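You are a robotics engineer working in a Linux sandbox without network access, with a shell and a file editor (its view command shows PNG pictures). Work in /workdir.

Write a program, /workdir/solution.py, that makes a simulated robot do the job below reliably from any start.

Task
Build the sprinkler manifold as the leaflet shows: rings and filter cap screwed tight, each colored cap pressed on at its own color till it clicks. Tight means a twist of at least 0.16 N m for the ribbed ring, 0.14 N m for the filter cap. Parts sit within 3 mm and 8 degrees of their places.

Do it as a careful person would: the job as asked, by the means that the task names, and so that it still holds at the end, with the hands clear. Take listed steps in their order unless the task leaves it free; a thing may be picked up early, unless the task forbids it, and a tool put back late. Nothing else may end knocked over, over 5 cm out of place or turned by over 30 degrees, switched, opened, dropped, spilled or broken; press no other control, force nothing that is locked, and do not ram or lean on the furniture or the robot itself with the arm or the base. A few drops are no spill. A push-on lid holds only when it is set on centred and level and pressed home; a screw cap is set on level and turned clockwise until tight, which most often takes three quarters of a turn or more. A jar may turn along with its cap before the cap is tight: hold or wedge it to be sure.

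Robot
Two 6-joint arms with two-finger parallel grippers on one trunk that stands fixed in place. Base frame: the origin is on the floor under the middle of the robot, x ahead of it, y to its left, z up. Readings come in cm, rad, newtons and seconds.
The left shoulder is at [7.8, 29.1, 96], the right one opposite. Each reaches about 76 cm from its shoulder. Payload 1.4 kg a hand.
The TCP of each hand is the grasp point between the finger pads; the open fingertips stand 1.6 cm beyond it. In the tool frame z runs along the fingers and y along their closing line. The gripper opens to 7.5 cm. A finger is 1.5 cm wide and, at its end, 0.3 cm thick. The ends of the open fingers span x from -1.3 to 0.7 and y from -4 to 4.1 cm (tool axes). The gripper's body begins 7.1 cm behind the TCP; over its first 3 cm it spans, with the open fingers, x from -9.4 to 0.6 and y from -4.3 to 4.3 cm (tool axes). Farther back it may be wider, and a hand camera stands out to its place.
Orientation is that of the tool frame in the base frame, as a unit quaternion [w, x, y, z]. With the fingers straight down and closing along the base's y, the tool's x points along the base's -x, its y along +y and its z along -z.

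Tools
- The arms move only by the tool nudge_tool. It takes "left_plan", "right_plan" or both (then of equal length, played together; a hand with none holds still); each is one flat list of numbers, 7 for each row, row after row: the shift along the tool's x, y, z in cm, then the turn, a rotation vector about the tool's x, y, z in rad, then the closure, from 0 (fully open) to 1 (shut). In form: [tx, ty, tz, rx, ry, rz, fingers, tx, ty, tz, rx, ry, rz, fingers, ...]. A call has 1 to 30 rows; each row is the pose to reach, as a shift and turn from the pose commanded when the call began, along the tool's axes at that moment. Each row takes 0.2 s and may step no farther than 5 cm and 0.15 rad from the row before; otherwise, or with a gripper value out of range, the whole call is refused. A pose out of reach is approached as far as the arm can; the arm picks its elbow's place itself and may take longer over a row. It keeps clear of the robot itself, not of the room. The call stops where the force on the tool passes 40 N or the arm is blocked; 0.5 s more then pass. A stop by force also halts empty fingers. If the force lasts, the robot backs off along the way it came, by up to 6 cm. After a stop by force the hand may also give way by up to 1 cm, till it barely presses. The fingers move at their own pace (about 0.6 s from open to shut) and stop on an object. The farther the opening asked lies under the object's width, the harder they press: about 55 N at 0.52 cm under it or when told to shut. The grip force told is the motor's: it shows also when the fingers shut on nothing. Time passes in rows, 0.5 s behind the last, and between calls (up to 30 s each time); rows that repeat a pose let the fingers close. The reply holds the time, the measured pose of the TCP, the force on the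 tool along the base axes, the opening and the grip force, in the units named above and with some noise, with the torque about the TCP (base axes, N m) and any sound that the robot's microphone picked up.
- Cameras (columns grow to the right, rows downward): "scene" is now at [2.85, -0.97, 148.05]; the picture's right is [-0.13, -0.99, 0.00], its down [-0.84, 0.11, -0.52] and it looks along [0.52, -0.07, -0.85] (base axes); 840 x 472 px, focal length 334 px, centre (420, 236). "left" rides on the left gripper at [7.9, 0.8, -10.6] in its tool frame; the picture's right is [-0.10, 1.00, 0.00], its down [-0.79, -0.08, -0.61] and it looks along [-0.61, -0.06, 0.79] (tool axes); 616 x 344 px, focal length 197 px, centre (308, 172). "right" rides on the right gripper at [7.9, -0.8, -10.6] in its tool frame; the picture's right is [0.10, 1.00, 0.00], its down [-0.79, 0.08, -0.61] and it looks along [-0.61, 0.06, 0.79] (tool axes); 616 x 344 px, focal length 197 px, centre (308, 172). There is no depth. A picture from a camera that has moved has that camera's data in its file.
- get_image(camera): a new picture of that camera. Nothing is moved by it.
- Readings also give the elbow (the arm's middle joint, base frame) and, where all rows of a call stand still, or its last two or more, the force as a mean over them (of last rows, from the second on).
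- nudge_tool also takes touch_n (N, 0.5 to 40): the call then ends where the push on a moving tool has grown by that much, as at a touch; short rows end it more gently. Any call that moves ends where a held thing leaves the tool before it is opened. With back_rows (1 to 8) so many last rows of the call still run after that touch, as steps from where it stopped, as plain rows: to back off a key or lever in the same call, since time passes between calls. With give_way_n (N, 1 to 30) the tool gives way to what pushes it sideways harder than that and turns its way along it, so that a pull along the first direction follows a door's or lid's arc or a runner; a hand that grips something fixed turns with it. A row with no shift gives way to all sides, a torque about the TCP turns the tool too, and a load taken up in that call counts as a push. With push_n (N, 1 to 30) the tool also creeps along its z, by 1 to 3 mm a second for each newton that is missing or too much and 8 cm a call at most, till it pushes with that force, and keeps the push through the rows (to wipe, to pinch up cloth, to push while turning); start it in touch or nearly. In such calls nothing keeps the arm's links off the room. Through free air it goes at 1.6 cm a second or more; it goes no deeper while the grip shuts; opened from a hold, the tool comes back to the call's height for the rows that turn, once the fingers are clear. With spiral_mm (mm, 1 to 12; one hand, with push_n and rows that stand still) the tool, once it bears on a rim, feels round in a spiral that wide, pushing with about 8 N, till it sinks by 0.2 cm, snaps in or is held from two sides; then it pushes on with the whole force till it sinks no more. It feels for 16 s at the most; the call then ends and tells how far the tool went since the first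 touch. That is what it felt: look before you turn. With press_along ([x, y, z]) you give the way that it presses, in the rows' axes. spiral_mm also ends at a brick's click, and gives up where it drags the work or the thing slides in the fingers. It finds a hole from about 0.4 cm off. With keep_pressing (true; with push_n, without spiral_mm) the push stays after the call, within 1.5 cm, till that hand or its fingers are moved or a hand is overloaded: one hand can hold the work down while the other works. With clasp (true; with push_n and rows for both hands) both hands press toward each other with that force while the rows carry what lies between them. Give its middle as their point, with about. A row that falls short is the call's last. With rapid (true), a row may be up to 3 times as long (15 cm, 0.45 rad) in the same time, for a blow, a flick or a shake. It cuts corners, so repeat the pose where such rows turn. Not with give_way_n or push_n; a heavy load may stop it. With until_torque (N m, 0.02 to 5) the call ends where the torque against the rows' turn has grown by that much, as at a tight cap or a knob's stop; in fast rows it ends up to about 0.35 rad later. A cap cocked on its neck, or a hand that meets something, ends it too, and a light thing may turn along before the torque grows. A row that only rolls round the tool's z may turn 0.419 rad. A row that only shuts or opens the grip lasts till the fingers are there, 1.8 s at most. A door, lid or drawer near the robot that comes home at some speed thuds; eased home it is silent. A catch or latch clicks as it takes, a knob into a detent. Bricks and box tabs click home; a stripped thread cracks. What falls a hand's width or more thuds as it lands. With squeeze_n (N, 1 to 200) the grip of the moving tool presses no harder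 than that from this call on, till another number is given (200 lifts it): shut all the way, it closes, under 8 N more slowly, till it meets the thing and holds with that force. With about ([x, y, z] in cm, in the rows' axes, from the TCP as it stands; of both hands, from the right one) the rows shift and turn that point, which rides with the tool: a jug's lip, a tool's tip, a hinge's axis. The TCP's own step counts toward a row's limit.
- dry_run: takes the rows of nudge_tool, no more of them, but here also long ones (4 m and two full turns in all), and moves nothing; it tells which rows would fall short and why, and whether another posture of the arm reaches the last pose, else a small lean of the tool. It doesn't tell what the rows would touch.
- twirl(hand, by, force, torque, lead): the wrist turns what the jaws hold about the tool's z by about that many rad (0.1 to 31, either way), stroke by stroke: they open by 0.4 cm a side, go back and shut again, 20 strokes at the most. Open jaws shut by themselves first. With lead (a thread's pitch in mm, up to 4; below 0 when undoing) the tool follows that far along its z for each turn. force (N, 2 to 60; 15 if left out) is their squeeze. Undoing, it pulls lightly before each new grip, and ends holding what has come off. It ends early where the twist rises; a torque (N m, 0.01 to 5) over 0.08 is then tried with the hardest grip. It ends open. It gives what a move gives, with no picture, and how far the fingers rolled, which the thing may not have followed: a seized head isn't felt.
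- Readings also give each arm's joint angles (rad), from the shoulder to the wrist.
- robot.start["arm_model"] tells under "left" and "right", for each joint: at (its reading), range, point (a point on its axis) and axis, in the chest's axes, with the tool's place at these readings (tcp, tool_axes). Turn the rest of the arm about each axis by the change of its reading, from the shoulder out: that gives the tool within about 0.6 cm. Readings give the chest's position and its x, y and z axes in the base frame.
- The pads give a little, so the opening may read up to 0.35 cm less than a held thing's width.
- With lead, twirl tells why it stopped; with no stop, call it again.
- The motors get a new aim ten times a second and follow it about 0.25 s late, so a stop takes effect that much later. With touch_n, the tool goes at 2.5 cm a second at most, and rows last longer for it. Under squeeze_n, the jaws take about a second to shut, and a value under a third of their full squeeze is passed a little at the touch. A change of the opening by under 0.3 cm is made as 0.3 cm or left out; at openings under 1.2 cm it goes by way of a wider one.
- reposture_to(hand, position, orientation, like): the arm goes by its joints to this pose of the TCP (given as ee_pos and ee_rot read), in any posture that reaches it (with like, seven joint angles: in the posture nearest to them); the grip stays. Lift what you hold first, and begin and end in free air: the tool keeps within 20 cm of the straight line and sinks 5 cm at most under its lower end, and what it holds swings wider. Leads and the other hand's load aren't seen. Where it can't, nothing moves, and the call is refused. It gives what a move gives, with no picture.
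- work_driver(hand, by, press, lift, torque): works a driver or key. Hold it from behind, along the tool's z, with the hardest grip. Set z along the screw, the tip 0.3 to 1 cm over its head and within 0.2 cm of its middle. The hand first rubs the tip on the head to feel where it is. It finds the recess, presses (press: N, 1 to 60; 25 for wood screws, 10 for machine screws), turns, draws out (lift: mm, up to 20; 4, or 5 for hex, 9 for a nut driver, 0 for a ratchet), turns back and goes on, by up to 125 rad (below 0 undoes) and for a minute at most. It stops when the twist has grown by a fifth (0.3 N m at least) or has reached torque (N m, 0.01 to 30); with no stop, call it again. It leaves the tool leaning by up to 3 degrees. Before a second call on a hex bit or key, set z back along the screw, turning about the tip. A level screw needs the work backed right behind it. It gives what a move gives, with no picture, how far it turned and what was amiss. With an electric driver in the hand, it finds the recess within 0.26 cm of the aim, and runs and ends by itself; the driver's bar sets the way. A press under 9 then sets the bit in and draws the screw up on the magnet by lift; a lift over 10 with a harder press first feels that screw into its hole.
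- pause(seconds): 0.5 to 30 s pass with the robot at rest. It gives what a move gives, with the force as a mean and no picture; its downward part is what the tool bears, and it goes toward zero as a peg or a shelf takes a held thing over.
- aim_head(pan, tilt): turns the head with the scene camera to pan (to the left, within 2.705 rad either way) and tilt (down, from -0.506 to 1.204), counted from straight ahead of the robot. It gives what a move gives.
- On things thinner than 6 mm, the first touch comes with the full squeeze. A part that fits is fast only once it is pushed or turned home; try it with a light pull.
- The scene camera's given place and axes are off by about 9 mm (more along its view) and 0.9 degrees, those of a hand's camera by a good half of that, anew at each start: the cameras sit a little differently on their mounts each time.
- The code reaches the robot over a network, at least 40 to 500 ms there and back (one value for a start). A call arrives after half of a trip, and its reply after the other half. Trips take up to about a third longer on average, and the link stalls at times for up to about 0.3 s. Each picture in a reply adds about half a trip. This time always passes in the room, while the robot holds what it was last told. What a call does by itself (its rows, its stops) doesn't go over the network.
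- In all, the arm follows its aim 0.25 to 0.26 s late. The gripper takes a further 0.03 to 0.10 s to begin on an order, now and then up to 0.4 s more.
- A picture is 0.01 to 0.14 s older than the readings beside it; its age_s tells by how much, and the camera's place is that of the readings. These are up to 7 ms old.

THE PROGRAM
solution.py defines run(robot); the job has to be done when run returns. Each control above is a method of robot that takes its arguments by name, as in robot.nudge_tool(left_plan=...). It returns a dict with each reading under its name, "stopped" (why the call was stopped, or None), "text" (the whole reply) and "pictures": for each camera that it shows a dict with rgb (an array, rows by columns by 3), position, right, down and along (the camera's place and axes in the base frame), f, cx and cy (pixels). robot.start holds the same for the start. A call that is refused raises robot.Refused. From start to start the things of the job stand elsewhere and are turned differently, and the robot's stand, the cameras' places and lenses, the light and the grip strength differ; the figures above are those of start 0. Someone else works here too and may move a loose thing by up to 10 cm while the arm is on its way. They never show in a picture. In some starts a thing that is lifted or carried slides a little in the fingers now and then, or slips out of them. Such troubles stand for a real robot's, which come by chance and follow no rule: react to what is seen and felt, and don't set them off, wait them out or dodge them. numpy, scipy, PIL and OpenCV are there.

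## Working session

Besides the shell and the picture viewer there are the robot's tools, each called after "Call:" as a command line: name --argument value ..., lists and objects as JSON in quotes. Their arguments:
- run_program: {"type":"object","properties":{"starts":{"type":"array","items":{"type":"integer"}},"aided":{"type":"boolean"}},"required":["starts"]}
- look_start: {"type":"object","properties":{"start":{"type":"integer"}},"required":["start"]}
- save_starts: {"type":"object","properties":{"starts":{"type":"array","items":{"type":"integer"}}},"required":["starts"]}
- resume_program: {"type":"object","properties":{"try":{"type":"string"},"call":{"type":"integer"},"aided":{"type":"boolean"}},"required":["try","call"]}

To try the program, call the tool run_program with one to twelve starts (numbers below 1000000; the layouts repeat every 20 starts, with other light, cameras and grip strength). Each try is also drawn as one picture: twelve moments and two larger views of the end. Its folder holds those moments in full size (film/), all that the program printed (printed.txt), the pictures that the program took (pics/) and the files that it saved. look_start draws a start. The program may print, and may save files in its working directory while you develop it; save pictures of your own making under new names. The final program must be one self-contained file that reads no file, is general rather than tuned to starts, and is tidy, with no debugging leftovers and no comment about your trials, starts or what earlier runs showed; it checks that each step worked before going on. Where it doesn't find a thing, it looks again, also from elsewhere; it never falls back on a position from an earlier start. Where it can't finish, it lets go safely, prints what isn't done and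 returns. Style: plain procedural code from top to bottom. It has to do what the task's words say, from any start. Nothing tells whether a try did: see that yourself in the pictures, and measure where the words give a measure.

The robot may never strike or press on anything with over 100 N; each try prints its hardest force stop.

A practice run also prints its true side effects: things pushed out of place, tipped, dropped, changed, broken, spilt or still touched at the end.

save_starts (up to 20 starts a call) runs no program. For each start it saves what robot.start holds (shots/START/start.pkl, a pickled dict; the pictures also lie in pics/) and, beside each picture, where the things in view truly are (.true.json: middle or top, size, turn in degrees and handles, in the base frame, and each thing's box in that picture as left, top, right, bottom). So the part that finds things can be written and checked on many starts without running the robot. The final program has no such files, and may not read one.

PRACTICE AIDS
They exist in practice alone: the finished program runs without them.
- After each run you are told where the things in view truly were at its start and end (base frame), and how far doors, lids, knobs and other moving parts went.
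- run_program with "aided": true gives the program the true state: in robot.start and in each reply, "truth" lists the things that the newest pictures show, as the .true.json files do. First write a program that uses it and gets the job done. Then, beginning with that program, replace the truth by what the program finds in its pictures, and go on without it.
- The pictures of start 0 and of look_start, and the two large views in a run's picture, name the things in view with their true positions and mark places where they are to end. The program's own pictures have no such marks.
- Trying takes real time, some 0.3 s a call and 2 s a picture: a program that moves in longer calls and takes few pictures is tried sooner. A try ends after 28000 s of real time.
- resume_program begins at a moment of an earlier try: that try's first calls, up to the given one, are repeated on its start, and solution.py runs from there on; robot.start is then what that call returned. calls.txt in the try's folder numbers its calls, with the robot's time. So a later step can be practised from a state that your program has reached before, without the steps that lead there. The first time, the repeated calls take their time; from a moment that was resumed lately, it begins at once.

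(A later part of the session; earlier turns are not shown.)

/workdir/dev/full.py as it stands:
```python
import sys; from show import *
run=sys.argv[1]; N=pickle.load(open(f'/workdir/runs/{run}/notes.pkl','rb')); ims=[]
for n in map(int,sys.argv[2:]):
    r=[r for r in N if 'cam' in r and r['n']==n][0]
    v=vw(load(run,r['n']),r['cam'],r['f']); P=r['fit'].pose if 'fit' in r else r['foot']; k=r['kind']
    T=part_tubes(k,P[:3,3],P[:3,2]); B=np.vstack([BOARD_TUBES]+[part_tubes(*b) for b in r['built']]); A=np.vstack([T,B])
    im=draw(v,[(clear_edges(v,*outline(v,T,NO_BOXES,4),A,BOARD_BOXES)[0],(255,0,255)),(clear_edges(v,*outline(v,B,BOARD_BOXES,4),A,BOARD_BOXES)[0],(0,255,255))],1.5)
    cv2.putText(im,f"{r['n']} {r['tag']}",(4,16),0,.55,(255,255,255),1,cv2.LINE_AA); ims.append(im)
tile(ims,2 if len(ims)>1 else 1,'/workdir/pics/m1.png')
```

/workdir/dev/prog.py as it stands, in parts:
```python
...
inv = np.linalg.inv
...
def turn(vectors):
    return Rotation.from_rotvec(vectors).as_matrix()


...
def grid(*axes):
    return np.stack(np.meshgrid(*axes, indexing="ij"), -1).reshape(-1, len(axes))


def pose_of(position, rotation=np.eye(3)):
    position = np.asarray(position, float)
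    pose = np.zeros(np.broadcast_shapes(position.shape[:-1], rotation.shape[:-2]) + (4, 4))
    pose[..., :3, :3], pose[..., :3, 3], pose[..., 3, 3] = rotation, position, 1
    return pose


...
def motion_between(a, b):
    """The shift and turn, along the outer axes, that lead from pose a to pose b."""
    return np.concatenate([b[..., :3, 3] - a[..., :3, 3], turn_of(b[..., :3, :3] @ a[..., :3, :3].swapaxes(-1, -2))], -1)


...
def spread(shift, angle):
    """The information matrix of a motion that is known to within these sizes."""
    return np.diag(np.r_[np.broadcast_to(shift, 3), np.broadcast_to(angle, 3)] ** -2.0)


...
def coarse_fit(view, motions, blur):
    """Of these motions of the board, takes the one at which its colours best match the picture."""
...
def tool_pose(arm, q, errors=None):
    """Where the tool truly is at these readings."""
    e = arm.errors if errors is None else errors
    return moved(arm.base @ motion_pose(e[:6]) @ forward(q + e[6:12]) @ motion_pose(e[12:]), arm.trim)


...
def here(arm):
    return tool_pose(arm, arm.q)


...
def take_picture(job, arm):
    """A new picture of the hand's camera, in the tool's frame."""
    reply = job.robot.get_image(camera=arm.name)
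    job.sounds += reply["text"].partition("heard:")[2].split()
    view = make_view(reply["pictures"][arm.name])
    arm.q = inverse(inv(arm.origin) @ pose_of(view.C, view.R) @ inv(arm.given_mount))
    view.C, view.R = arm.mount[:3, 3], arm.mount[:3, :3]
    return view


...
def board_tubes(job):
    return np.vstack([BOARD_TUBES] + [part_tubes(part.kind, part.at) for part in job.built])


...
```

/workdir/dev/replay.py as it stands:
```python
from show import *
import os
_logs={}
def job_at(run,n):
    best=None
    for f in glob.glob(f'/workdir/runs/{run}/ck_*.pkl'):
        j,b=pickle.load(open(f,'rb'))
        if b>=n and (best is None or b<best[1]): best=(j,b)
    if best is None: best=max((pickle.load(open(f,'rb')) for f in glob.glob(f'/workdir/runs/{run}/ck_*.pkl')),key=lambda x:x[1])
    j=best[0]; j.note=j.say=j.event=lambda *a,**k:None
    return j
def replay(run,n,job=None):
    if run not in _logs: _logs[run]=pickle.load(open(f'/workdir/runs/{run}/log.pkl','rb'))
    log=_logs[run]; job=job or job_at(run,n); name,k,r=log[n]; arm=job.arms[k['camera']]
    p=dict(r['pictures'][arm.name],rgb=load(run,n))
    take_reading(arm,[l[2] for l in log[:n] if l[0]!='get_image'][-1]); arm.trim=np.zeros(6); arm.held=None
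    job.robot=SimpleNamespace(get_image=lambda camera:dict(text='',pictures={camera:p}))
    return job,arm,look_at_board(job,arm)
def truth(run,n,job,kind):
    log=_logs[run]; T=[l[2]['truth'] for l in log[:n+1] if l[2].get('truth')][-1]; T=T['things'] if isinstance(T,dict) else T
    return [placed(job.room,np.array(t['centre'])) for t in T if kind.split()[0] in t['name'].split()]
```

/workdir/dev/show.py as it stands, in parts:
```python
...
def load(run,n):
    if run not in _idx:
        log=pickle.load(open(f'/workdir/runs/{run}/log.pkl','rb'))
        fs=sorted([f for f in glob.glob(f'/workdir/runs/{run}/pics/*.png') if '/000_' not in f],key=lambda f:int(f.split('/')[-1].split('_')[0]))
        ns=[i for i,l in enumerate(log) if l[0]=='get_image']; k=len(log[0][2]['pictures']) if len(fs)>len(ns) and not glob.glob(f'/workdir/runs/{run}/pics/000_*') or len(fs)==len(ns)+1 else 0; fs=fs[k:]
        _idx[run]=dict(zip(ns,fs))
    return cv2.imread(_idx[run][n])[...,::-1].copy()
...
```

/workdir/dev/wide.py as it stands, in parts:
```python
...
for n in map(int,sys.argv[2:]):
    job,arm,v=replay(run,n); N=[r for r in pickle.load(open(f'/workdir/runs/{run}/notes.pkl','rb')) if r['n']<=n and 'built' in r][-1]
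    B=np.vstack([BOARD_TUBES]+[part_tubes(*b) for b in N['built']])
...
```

View /workdir/pics/m1.png

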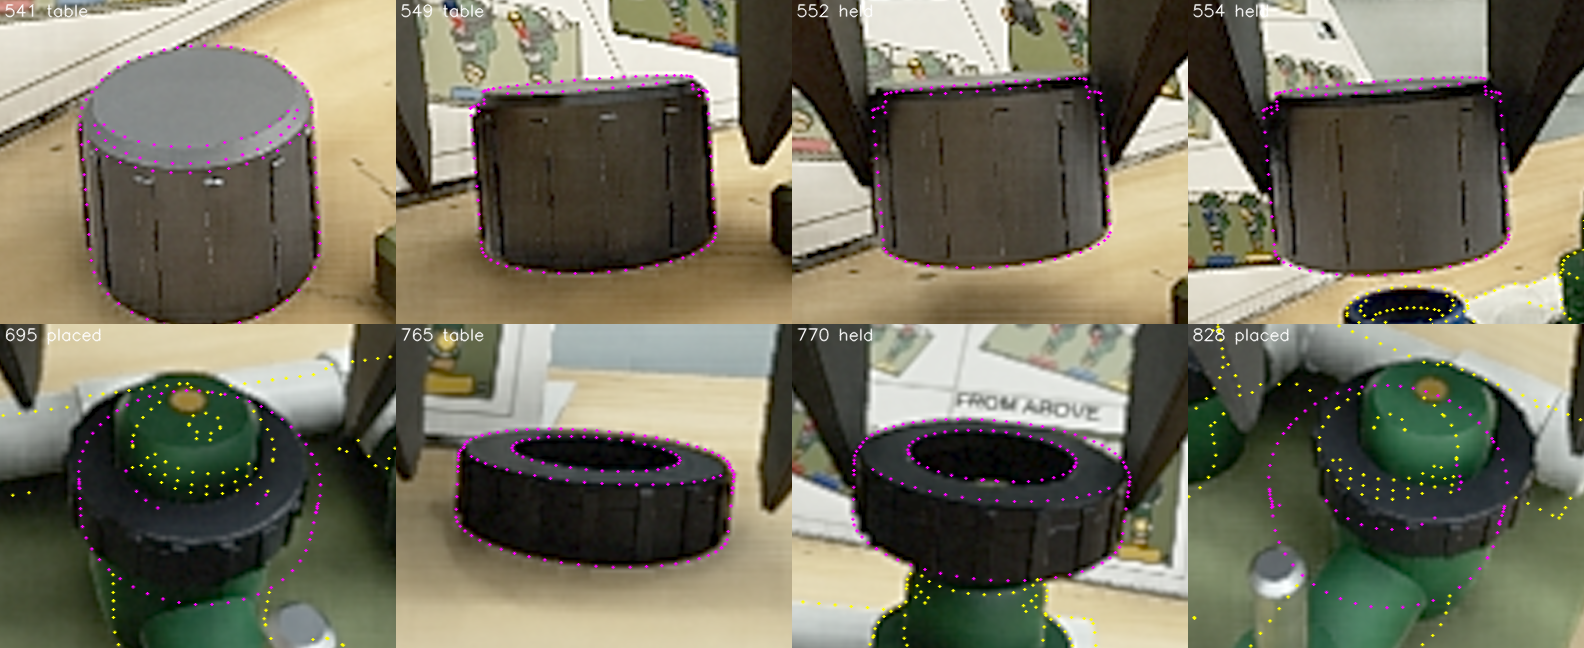

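```bash
cd /workdir/dev && cat > trims.py <<'EOF'
from replay import *
import prog
run,hand,a,b=sys.argv[1],sys.argv[2],int(sys.argv[3]),int(sys.argv[4])
log=pickle.load(open(f'/workdir/runs/{run}/log.pkl','rb'))
N=[r for r in pickle.load(open(f'/workdir/runs/{run}/notes.pkl','rb'))]
old=prog.fit_camera; last={}
def spy(*a,**k):
    last['f']=old(*a,**k); return last['f']
prog.fit_camera=spy
for n in range(a,b):
    if log[n][0]=='get_image' and log[n][1]['camera']==hand:
        job=job_at(run,n); r=[x for x in N if x['n']<=n][-1]; job.built=[SimpleNamespace(kind=k,at=p) for k,p in r['built']]
        job,arm,v=replay(run,n,job); f=last['f']; o=f"{n} q{arm.q} {arm.trim[:3]} {np.degrees(arm.trim[3:]).round(1)} {f.count} {f.share:.2f}"
        if f.share<0.6:
            best=None; P0=tool_pose(arm,arm.q); arm.trim=np.zeros(6); P0=here(arm); cam=P0@arm.mount; v.C,v.R=cam[:3,3],cam[:3,:3]
            for size,count,blur in ((0.02,5,3.0),(0.007,3,2.0)):
                s=np.arange(-count,count+1)*size; t=grid(s,s,s); coarse_fit(v,np.c_[v.C-turn(t)@v.C,t],blur)
            f=old(v,board_tubes(job),P0[:3,3],spread(2.,.06),(12,8,6,4,3,2)); m=motion_between(P0,pose_of(v.C,v.R)@inv(arm.mount))
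            o+=f" -> {m[:3]} {np.degrees(m[3:]).round(1)} {f.count} {f.share:.2f}"
        print(o)
print(len(arm.sightings),arm.errors[:3],np.degrees(arm.errors[3:12]).round(1),arm.errors[12:15],np.degrees(arm.errors[15:]))
EOF
python3 trims.py 031_start7 right 575 832
```

```text
575 q[ 0.84  0.76  1.59  0.46 -0.03 -0.08] [0. 0. 0.] [0. 0. 0.] 50 0.58 -> [-0.19 -0.3   0.37] [-1.6  1.6  0.7] 48 0.56
577 q[ 0.84  0.79  1.61  0.4  -0.03 -0.08] [0. 0. 0.] [0. 0. 0.] 45 0.62
580 q[ 0.84  0.8   1.6   0.39 -0.03 -0.08] [0. 0. 0.] [0. 0. 0.] 55 0.75
583 q[ 0.84  0.77  1.58  0.45 -0.03 -0.09] [0. 0. 0.] [0. 0. 0.] 45 0.58 -> [ 0.23 -0.49  0.32] [0.4 0.9 1.1] 51 0.64
585 q[ 0.44  0.98  0.88  0.94 -0.02 -0.07] [-0.13 -0.11 -0.03] [ 0.1 -0.2  0.1] 276 0.62
589 q[ 0.44  1.02  0.9   0.88 -0.02 -0.07] [-0.1  -0.15  0.01] [ 0.1 -0.1  0.1] 271 0.53 -> [-0.11 -0.15  0.02] [ 0.2 -0.1  0.1] 270 0.53
600 q[ 0.44  1.03  0.92  0.86 -0.02 -0.07] [-0.08 -0.08  0.11] [ 0.2 -0.2  0.1] 278 0.52 -> [-0.08 -0.08  0.11] [ 0.2 -0.2  0.1] 276 0.52
604 q[0.45 0.9  1.17 0.64 0.04 0.04] [-0.06 -0.09  0.07] [0.1 0.  0.1] 298 0.54 -> [-0.06 -0.09  0.07] [0.1 0.  0.1] 300 0.54
636 q[0.46 0.89 1.13 0.7  0.04 0.04] [ 0.07 -0.27 -0.02] [ 0.1 -0.1  0. ] 258 0.52 -> [ 0.07 -0.27 -0.01] [ 0.1 -0.1  0. ] 258 0.52
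639 q[-0.3   0.5   1.88  0.53  0.02 -0.03] [0.04 0.15 0.11] [-0.1 -0.   0.1] 340 0.70
641 q[-0.3   0.58  1.93  0.4   0.01 -0.03] [-0.04  0.2   0.25] [-0.3 -0.   0.1] 286 0.66
643 q[-0.3   0.63  1.94  0.34  0.01 -0.03] [-0.13  0.19  0.33] [-0.3  0.   0. ] 251 0.64
645 q[-0.3   0.63  1.94  0.33  0.01 -0.03] [-0.09  0.2   0.28] [-0.3 -0.   0. ] 241 0.63
648 q[-0.3   0.59  1.92  0.4   0.01 -0.03] [-0.04  0.17  0.18] [-0.1  0.   0.1] 295 0.64
650 q[ 0.29  0.95  0.94  1.02 -0.   -0.03] [-0.03 -0.14 -0.02] [ 0.  -0.  -0.1] 447 0.59 -> [-0.03 -0.14 -0.02] [ 0.  -0.  -0.1] 450 0.59
654 q[ 0.29  0.98  0.98  0.94  0.   -0.02] [ 0.   -0.15  0.04] [ 0.1 -0.  -0.2] 467 0.57 -> [ 0.   -0.15  0.04] [ 0.1 -0.  -0.2] 469 0.57
663 q[ 0.3   0.98  1.01  0.91  0.   -0.02] [ 0.03 -0.13  0.1 ] [ 0.1 -0.  -0.2] 457 0.54 -> [ 0.03 -0.13  0.1 ] [ 0.1 -0.  -0.2] 457 0.54
667 q[0.3  1.05 0.87 1.05 0.03 0.04] [-0.13 -0.11 -0.01] [ 0.1 -0.  -0.1] 480 0.56 -> [-0.13 -0.11 -0.01] [ 0.1 -0.  -0.1] 484 0.56
695 q[0.31 1.13 0.64 1.25 0.18 0.61] [0. 0. 0.] [0. 0. 0.] 313 0.34 -> [-0.61 -0.35 -0.28] [0.2 0.  0.1] 560 0.62
698 q[-0.27  1.07  0.86  0.97  0.01 -0.02] [-0.14  0.09 -0.08] [ 0.1 -0.1 -0. ] 243 0.70
700 q[-0.27  1.1   0.93  0.87  0.01 -0.03] [-0.08  0.18  0.03] [ 0.1 -0.1 -0.1] 253 0.67
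703 q[-0.27  1.14  0.96  0.81  0.01 -0.03] [-0.12  0.26  0.09] [-0.  -0.2 -0.1] 211 0.68
706 q[-0.27  1.11  0.93  0.86  0.01 -0.03] [-0.11  0.18 -0.04] [ 0.1 -0.  -0.1] 266 0.70
708 q[ 0.13  0.86  1.09  0.97  0.   -0.04] [-0.03 -0.03  0.02] [ 0.1  0.1 -0.1] 535 0.63
712 q[ 0.13  0.97  1.01  1.    0.01 -0.04] [-0.03 -0.03 -0.01] [ 0.1  0.1 -0.1] 579 0.59 -> [-0.03 -0.03 -0.01] [ 0.1  0.1 -0.1] 578 0.59
722 q[ 0.13  0.97  1.03  0.98  0.01 -0.04] [0.02 0.06 0.08] [ 0.1 -0.  -0. ] 609 0.60 -> [0.02 0.06 0.08] [ 0.1 -0.  -0. ] 610 0.60
726 q[0.13 1.08 0.79 1.18 0.03 0.05] [-0.23 -0.05 -0.08] [ 0.1  0.  -0. ] 593 0.60 -> [-0.23 -0.05 -0.08] [ 0.1  0.  -0. ] 593 0.60
758 q[ 0.14  1.14  0.6   1.37 -0.13 -0.84] [0. 0. 0.] [0. 0. 0.] 121 0.18 -> [-0.99  0.14 -0.36] [-0.1  0.2  0.2] 477 0.68
761 q[-0.21  1.18  0.75  0.55 -0.01 -0.03] [0. 0. 0.] [0. 0. 0.] 10 0.20 -> [-0.55  0.23  0.06] [-1.8  0.6 -2. ] 42 0.81
763 q[-0.21  1.21  0.88  0.41 -0.   -0.02] [0. 0. 0.] [0. 0. 0.] 35 0.27 -> [-0.07  0.26 -0.05] [0.4 1.7 1.5] 83 0.62
765 q[-0.21  1.24  0.9   0.36 -0.   -0.02] [0. 0. 0.] [0. 0. 0.] 12 0.08 -> [-0.11  0.34  0.3 ] [-0.1  0.1  1.5] 78 0.50
768 q[-0.21  1.22  0.88  0.41  0.   -0.03] [0. 0. 0.] [0. 0. 0.] 38 0.29 -> [-0.12  0.39 -0.09] [0.2 2.  1.2] 91 0.65
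770 q[-0.05  0.52  1.83  0.17 -0.02 -0.05] [-0.11 -0.06  0.19] [-0.1  0.2 -0.1] 470 0.66
775 q[-0.04  0.64  1.72  0.25 -0.02 -0.05] [-0.06  0.05  0.19] [-0.   0.2  0. ] 504 0.61
784 q[-0.05  0.65  1.73  0.23 -0.02 -0.05] [-0.07  0.06  0.29] [-0.1  0.1  0. ] 513 0.62
788 q[-0.04  1.17  0.63  1.3   0.02  0.06] [0.07 0.05 0.44] [-0.1 -1.5  0. ] 488 0.58 -> [0.07 0.05 0.44] [-0.1 -1.5  0. ] 486 0.58
828 q[-0.03  1.3   0.31  1.53 -0.04 -0.49] [0. 0. 0.] [0. 0. 0.] 181 0.23 -> [-1.65  0.3   0.57] [-0.1 -3.6  0. ] 551 0.70
830 q[-0.03  0.97  0.84  1.31 -0.04 -0.49] [0. 0. 0.] [0. 0. 0.] 59 0.07 -> [-1.65  2.19 -1.11] [5.4 3.6 9.8] 64 0.09
18 [-3.26  1.28 -1.35] [-0.2 -0.7  0.1  0.2  1.2 -1.8 -5.  -0.9  0.9] [0.11 0.03 0.05] [ 0.12 -0.1   0.02]
```

```bash
cd /workdir/dev && cat > shares.py <<'EOF'
from replay import *
import prog
old=prog.fit_camera; last={}
def spy(*a,**k):
    last['f']=old(*a,**k); return last['f']
prog.fit_camera=spy
for run in sys.argv[1:]:
    N=pickle.load(open(f'/workdir/runs/{run}/notes.pkl','rb')); S={'left':[],'right':[]}
    for r in N:
        if r['tag'] in('placed','seen','landed'):
            job=job_at(run,r['n']); job.built=[SimpleNamespace(kind=k,at=p) for k,p in r['built']]
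            job,arm,v=replay(run,r['n'],job); f=last['f']; S[arm.name].append((f.share,f.count,np.linalg.norm(arm.trim[:3])))
            if f.share<0.45:
                cam=here(arm)@arm.mount; v.C,v.R=cam[:3,3],cam[:3,:3]; g=old(v,board_tubes(job),here(arm)[:3,3],spread(1.0,0.03),(20,16,12,8,5,3,2))
                print('  ',r['n'],r['tag'],r['kind'],f.count,round(f.share,2),'->',g.count,round(g.share,2),g.motion[:3])
    print(run,*[f"{k} n{len(s)} share {np.percentile(np.array(s)[:,0],[0,10,50])} count {np.min(np.array(s)[:,1]):.0f} trim {np.percentile(np.array(s)[:,2],[50,100])}" for k,s in S.items() if s])
EOF
python3 shares.py 031_start7 031_start2 031_start4 031_start14 031_start15 031_start16 031_start19 031_start18 029_start8
```

```text
   695 placed ring 313 0.34 -> 561 0.62 [0.61 0.35 0.28]
   758 placed ring 121 0.18 -> 481 0.69 [ 0.99 -0.14  0.37]
   828 placed ring 181 0.23 -> 553 0.7 [ 1.6  -0.3  -0.68]
   830 placed ring 59 0.07 -> 61 0.08 [ 0.07 -0.32  0.21]
031_start7 right n32 share [0.07 0.35 0.64] count 59 trim [0.16 0.37]
031_start2 left n6 share [0.48 0.49 0.54] count 298 trim [0.16 0.29] right n34 share [0.52 0.56 0.67] count 410 trim [0.13 0.19]
   507 landed filter cap 271 0.43 -> 273 0.43 [-0.1   0.07  0.04]
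031_start4 right n50 share [0.43 0.49 0.59] count 145 trim [0.12 0.29]
031_start14 left n8 share [0.52 0.55 0.59] count 436 trim [0.11 0.16] right n32 share [0.59 0.62 0.7 ] count 319 trim [0.12 0.25]
031_start15 right n40 share [0.5  0.57 0.7 ] count 188 trim [0.08 0.22]
031_start16 right n41 share [0.46 0.51 0.62] count 270 trim [0.11 0.19]
031_start19 left n2 share [0.53 0.54 0.56] count 328 trim [0.18 0.19] right n46 share [0.54 0.57 0.67] count 258 trim [0.1  0.25]
031_start18 left n3 share [0.58 0.6  0.68] count 410 trim [0.14 0.17] right n19 share [0.5  0.5  0.66] count 435 trim [0.13 0.24]
   431 seen bonnet 380 0.42 -> 379 0.42 [ 0.05 -0.08 -0.03]
029_start8 left n5 share [0.47 0.48 0.56] count 290 trim [0.14 0.22] right n38 share [0.42 0.52 0.59] count 303 trim [0.1 0.2]
```

```bash
cd /workdir/dev && python3 summ.py 031_start2 031_start4 031_start14 031_start15 031_start16 031_start19 | cut -c1-260; grep -h "touch" ../runs/031_start*/notes.txt | awk '{k=$3; v=($4=="cap")?$5:$4; s[k]=s[k]" "v} END{for(k in s) print k, s[k]}'
```

```text
## 031_start2
   Ll6 Lr6
   |0@30 TscrL0.75 . P0.76 |1@65 TdiaR0.55 . P0.89 |2@106 TdiaL0.25 down TdiaR0.4 . P0.89 |3@180 TdiaL0.65 down TdiaR0.35 . P0.88
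   |4@257 TsprR0.65 . P0.84 |5@306 TsprL0.0 down TsprR0.4 . P0.91 |6@410 TsprR0.9 down TsprR0.35 @ . P0.86
   |7@480 TbonL0.7 . P0.86 |8@519 TbonL0.0 down TbonR0.45 . P0.91 |9@573 TbonL0.15 down TbonR0.35 . P0.88
   |10@633 TfilL0.55 s13.6/4.27 P0.83 |11@706 TrinR0.55 s13.9/5.38 P0.55 |12@776 TrinR0.45 s13.0/5.38 P0.59 |13@838 TrinR0.55 s13.7/5.38 P0.67
   |14@902 TcoiR0.35 . P0.92 |15@937 TcoiR0.3 . P0.89 |16@970 RAKE TcoiR0.95 . P0.83
   |17@1016 TredR0.35 @ .  P0.97 |18@1063 TbluR0.25 .  P1.0 |19@1111 TyelR0.25 @ .  P1.0 1156 end 0
## 031_start4
   Ll6 Lr6
   |0@31 TscrR0.3 . P0.91 |1@65 TdiaR0.2 . P0.62 |2@105 TdiaR0.35 @ . P0.7 |3@144 TdiaR0.65 @ . P0.7
   |4@176 TsprR0.2 . P0.6 |5@214 TsprR0.2 .. P0.57 |6@260 TsprR0.85 down TsprR0.25 . P0.68
   |7@329 TbonR0.2 . P0.81 |8@361 TbonR0.2 . P0.8 |9@397 TbonL0.4 down TbonR0.25 . P0.9
   |10@454 TfilL0.7 down TfilR0.25 s13.8/4.25 P0.72 |11@549 TrinR0.2 @ s13.6/5.48 P0.76 |12@616 TrinR0.35 s13.2/5.4 P0.79 |13@686 TrinR0.6 s14.5/5.55 P0.73
   |14@824 TcoiR0.15 . P0.62 |15@855 TcoiR0.75 down TcoiR0.1 . ! the force on the tool changed by as much as was a . ! the force on the tool changed by as much as was a . REC down TcoiR0.15 ! the force on the tool changed by as much as was a . ! the force on t
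   |17@1121 TredR0.1 @ .  P0.82 |18@1160 TbluR0.1 .  P0.75 |19@1203 TyelR0.15 .  P0.69 1244 end 0
## 031_start14
   Ll6 Lr6
   |0@30 TscrL0.35 . P0.94 |1@67 TdiaL0.25 . P0.79 |2@102 TdiaL0.0 down TdiaR0.0 REC TdiaR0.0 . P0.91 |3@206 TdiaL0.1 down TdiaR0.0 . P0.92
   |4@294 TsprR0.35 @ . P0.73 |5@353 TsprR0.0 . P0.51 |6@395 TsprR0.15 down TsprR0.0 @ . P0.51 LIKE0.69
   |7@457 TbonL0.3 . P0.71 |8@491 TbonR0.25 . P0.88 |9@535 TbonL0.4 down TbonR0.0 . P0.83
   |10@591 TfilL0.2 s13.7/4.33 P0.77 |11@658 TrinR0.15 s13.8/5.38 P0.79 |12@725 TrinR0.05 s13.6/5.38 P0.77 |13@783 TrinR0.0 s13.3/5.38 P0.82
   |14@845 TcoiR0.1 . P0.95 |15@876 TcoiR0.0 . P0.93 |16@907 TcoiR0.1 . P0.97
   |17@943 TredR0.05 .  P0.98 |18@1004 TbluR0.0 REC TbluR0.0 .  P0.93 |19@1106 TyelR0.0 .  P1.0 1170 end 0
## 031_start15
   Ll6 Lr6
   |0@31 TscrR0.3 . P0.95 |1@62 TdiaR0.0 . P0.86 |2@98 TdiaR0.0 . P0.86 |3@134 TdiaL0.3 down TdiaR0.05 . P0.89
   |4@210 TsprR0.0 . P0.65 |5@251 TsprR0.0 @ . P0.62 |6@293 TsprR0.15 . P0.87
   |7@335 TbonR0.0 . P0.69 |8@359 TbonR0.3 . P0.89 |9@386 TbonR0.4 . P0.99
   |10@416 TfilL0.8 down TfilR0.1 s13.4/4.24 P0.8 |11@502 TrinR0.0 s14.0/5.37 P0.9 |12@581 TrinR0.1 s13.3/5.37 P0.83 |13@645 TrinR0.5 s13.2/5.43 P0.79
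   |14@717 TcoiR0.0 . P0.85 |15@750 TcoiR0.0 . P0.88 |16@782 TcoiR0.15 . P0.89
   |17@816 TredR0.0 .  P0.93 |18@864 TbluR0.0 .  P1.0 |19@912 TyelR0.0 .  P1.0 961 end 0
## 031_start16
   Ll6 Lr6
   |0@30 TscrR0.3 .. P0.96 |1@72 TdiaL0.1 down TdiaR0.3 . P0.8 |2@151 RAKE TdiaL0.9 down TdiaR0.2 . P0.83 |3@223 RAKE TdiaR0.9 down TdiaR0.2 . P0.82
   |4@304 TsprR0.2 @ . P0.71 |5@339 TsprR0.25 . P0.87 |6@373 TsprR0.8 down TsprR0.2 . P0.78
   |7@441 TbonR0.2 . P0.81 |8@474 TbonL0.4 down TbonR0.2 . P0.81 |9@542 TbonL0.9 down TbonR0.2 . P0.87
   |10@607 TfilL0.15 down TfilR0.3 REC TfilR0.3 s13.2/4.26 P0.75 |11@701 TrinR0.25 s13.6/5.47 P0.9 |12@766 TrinR0.2 s13.7/5.38 P0.76 |13@829 TrinR0.7 s13.6/5.39 P0.75
   |14@895 TcoiR0.15 . P0.93 |15@930 TcoiR0.1 . P0.83 |16@967 TcoiR0.35 . P0.83
   |17@1002 TredR0.1 .  P0.95 |18@1048 TbluR0.1 .  P1.0 |19@1099 TyelR0.1 .  P0.9 1155 end 0
## 031_start19
   Ll6 Lr6
   |0@30 TscrL1.0 down TscrR0.45 ..... P0.85 |1@127 TdiaR0.25 . P0.87 |2@164 TdiaR0.7 @ . P0.86 |3@196 TdiaL0.0 down TdiaR0.2 . P0.9
   |4@278 TsprR0.3 . P0.79 |5@321 TsprR0.2 . P0.75 |6@362 TsprR0.65 down TsprR0.2 @ . P0.73
   |7@431 TbonR0.35 . P0.9 |8@462 TbonL0.0 down TbonR0.25 . P0.81 |9@515 TbonL0.55 ! the held thing left the tool; the commanded pose  REC TbonR0.2 . P0.85
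   |10@578 TfilL0.5 s13.3/4.35 P0.61 |11@638 TrinR0.3 REC down TrinR0.3 s13.7/5.37 P0.68 |12@765 TrinR0.25 s13.7/5.39 P0.7 |13@830 TrinR0.4 s14.2/5.48 P0.86
   |14@893 TcoiR0.2 . P0.9 |15@930 TcoiR0.15 . P0.93 |16@965 TcoiR0.5 . P0.91
   |17@998 TredR0.2 .  P0.97 |18@1039 TbluR0.15 .  P0.83 |19@1084 TyelR0.1 ..  P1.0 1150 end 0
red  -0.08 -0.22 -0.07 -0.13 -0.14 0.12
yellow  -0.22 -0.06 -0.01 -0.19 -0.15 0.2
spring  -0.28 -0.14 -0.14 0.27 -0.15 -0.07 -0.14 0.11 0.03 0.12 -0.09 0.01 0.29 -0.05 -0.04 -0.05 0.12 0.05 -0.25 -0.2 0.17 0.27 0.04 0.27 -0.2 -0.17 -0.17 -0.12
diaphragm  -0.37 -0.55 -0.7 -0.45 -0.38 -0.32 -0.16 -0.24 -0.53 -0.5 -0.01 -0.42 -0.39 -0.11 -0.22 -0.35 -0.44 -0.44 -0.16 -0.34 -0.26 -0.47 -0.31 -0.22 -0.34 -0.32 -0.4 -0.37 -0.12 -0.21 -0.21 -0.43 -0.49 -0.3 -0.42
blue  -0.34 -0.34 -0.18 -0.12 -0.12 -0.22 -0.04
```

```bash
cd /workdir; wc -l src/*.py; cat build.py; cat exp/full.py; ls runs | tail -30
```

```text
  146 src/10_model.py
  210 src/20_vision.py
  128 src/25_parts.py
  252 src/30_arm.py
  109 src/40_space.py
  490 src/50_handle.py
  280 src/60_main.py
 1615 total
"""python3 build.py [extra.py]: joins src/*.py (and a development tail) into solution.py"""
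import sys,glob
s=''.join(open(f).read() for f in sorted(glob.glob('/workdir/src/*.py')))
open('/workdir/dev/prog.py','w').write(s)
for f in sys.argv[1:]: s+='\n\n'+open(f).read()
open('/workdir/solution.py','w').write(s.rstrip()+'\n')
import sys; sys.path.insert(0,'/workdir/dev')
from devrun import Dev
CK=None
def run(robot):
    dev=Dev(robot,globals()); job=dev.start(CK)
    try:
        if not CK:
            job.steps = leaflet_steps(zone_names(survey(job)))
            job.walls = leaflet_wall(job); dev.say([s.kind for s in job.steps[-3:]],np.round(job.walls[0][:2]),np.round(job.walls[-1][:2]))
            for arm in job.arms.values(): learn_arm(job, arm)
            clear_behind(job, job.steps)
        steps=job.steps
        while steps:
            dev.check(20-len(steps))
            if not do_step(job, steps[0]): break
            steps.pop(0)
        v=head_view(job); dev.say('end',len(steps))
        print("Not done: " + ", ".join(step.kind for step in steps) if steps else "The manifold is built.")
    finally: dev.end()
026_start6
026_start9
027_start1
027_start11
027_start13
027_start2
027_start4
027_start5
027_start7
027_start8
028_start15
028_start16
028_start18
028_start19
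028_start2
028_start4
028_start7
028_start8
029_start18
029_start8
031_start14
031_start15
031_start16
031_start18
031_start19
031_start2
031_start4
031_start7
032_start18
033_start18
```

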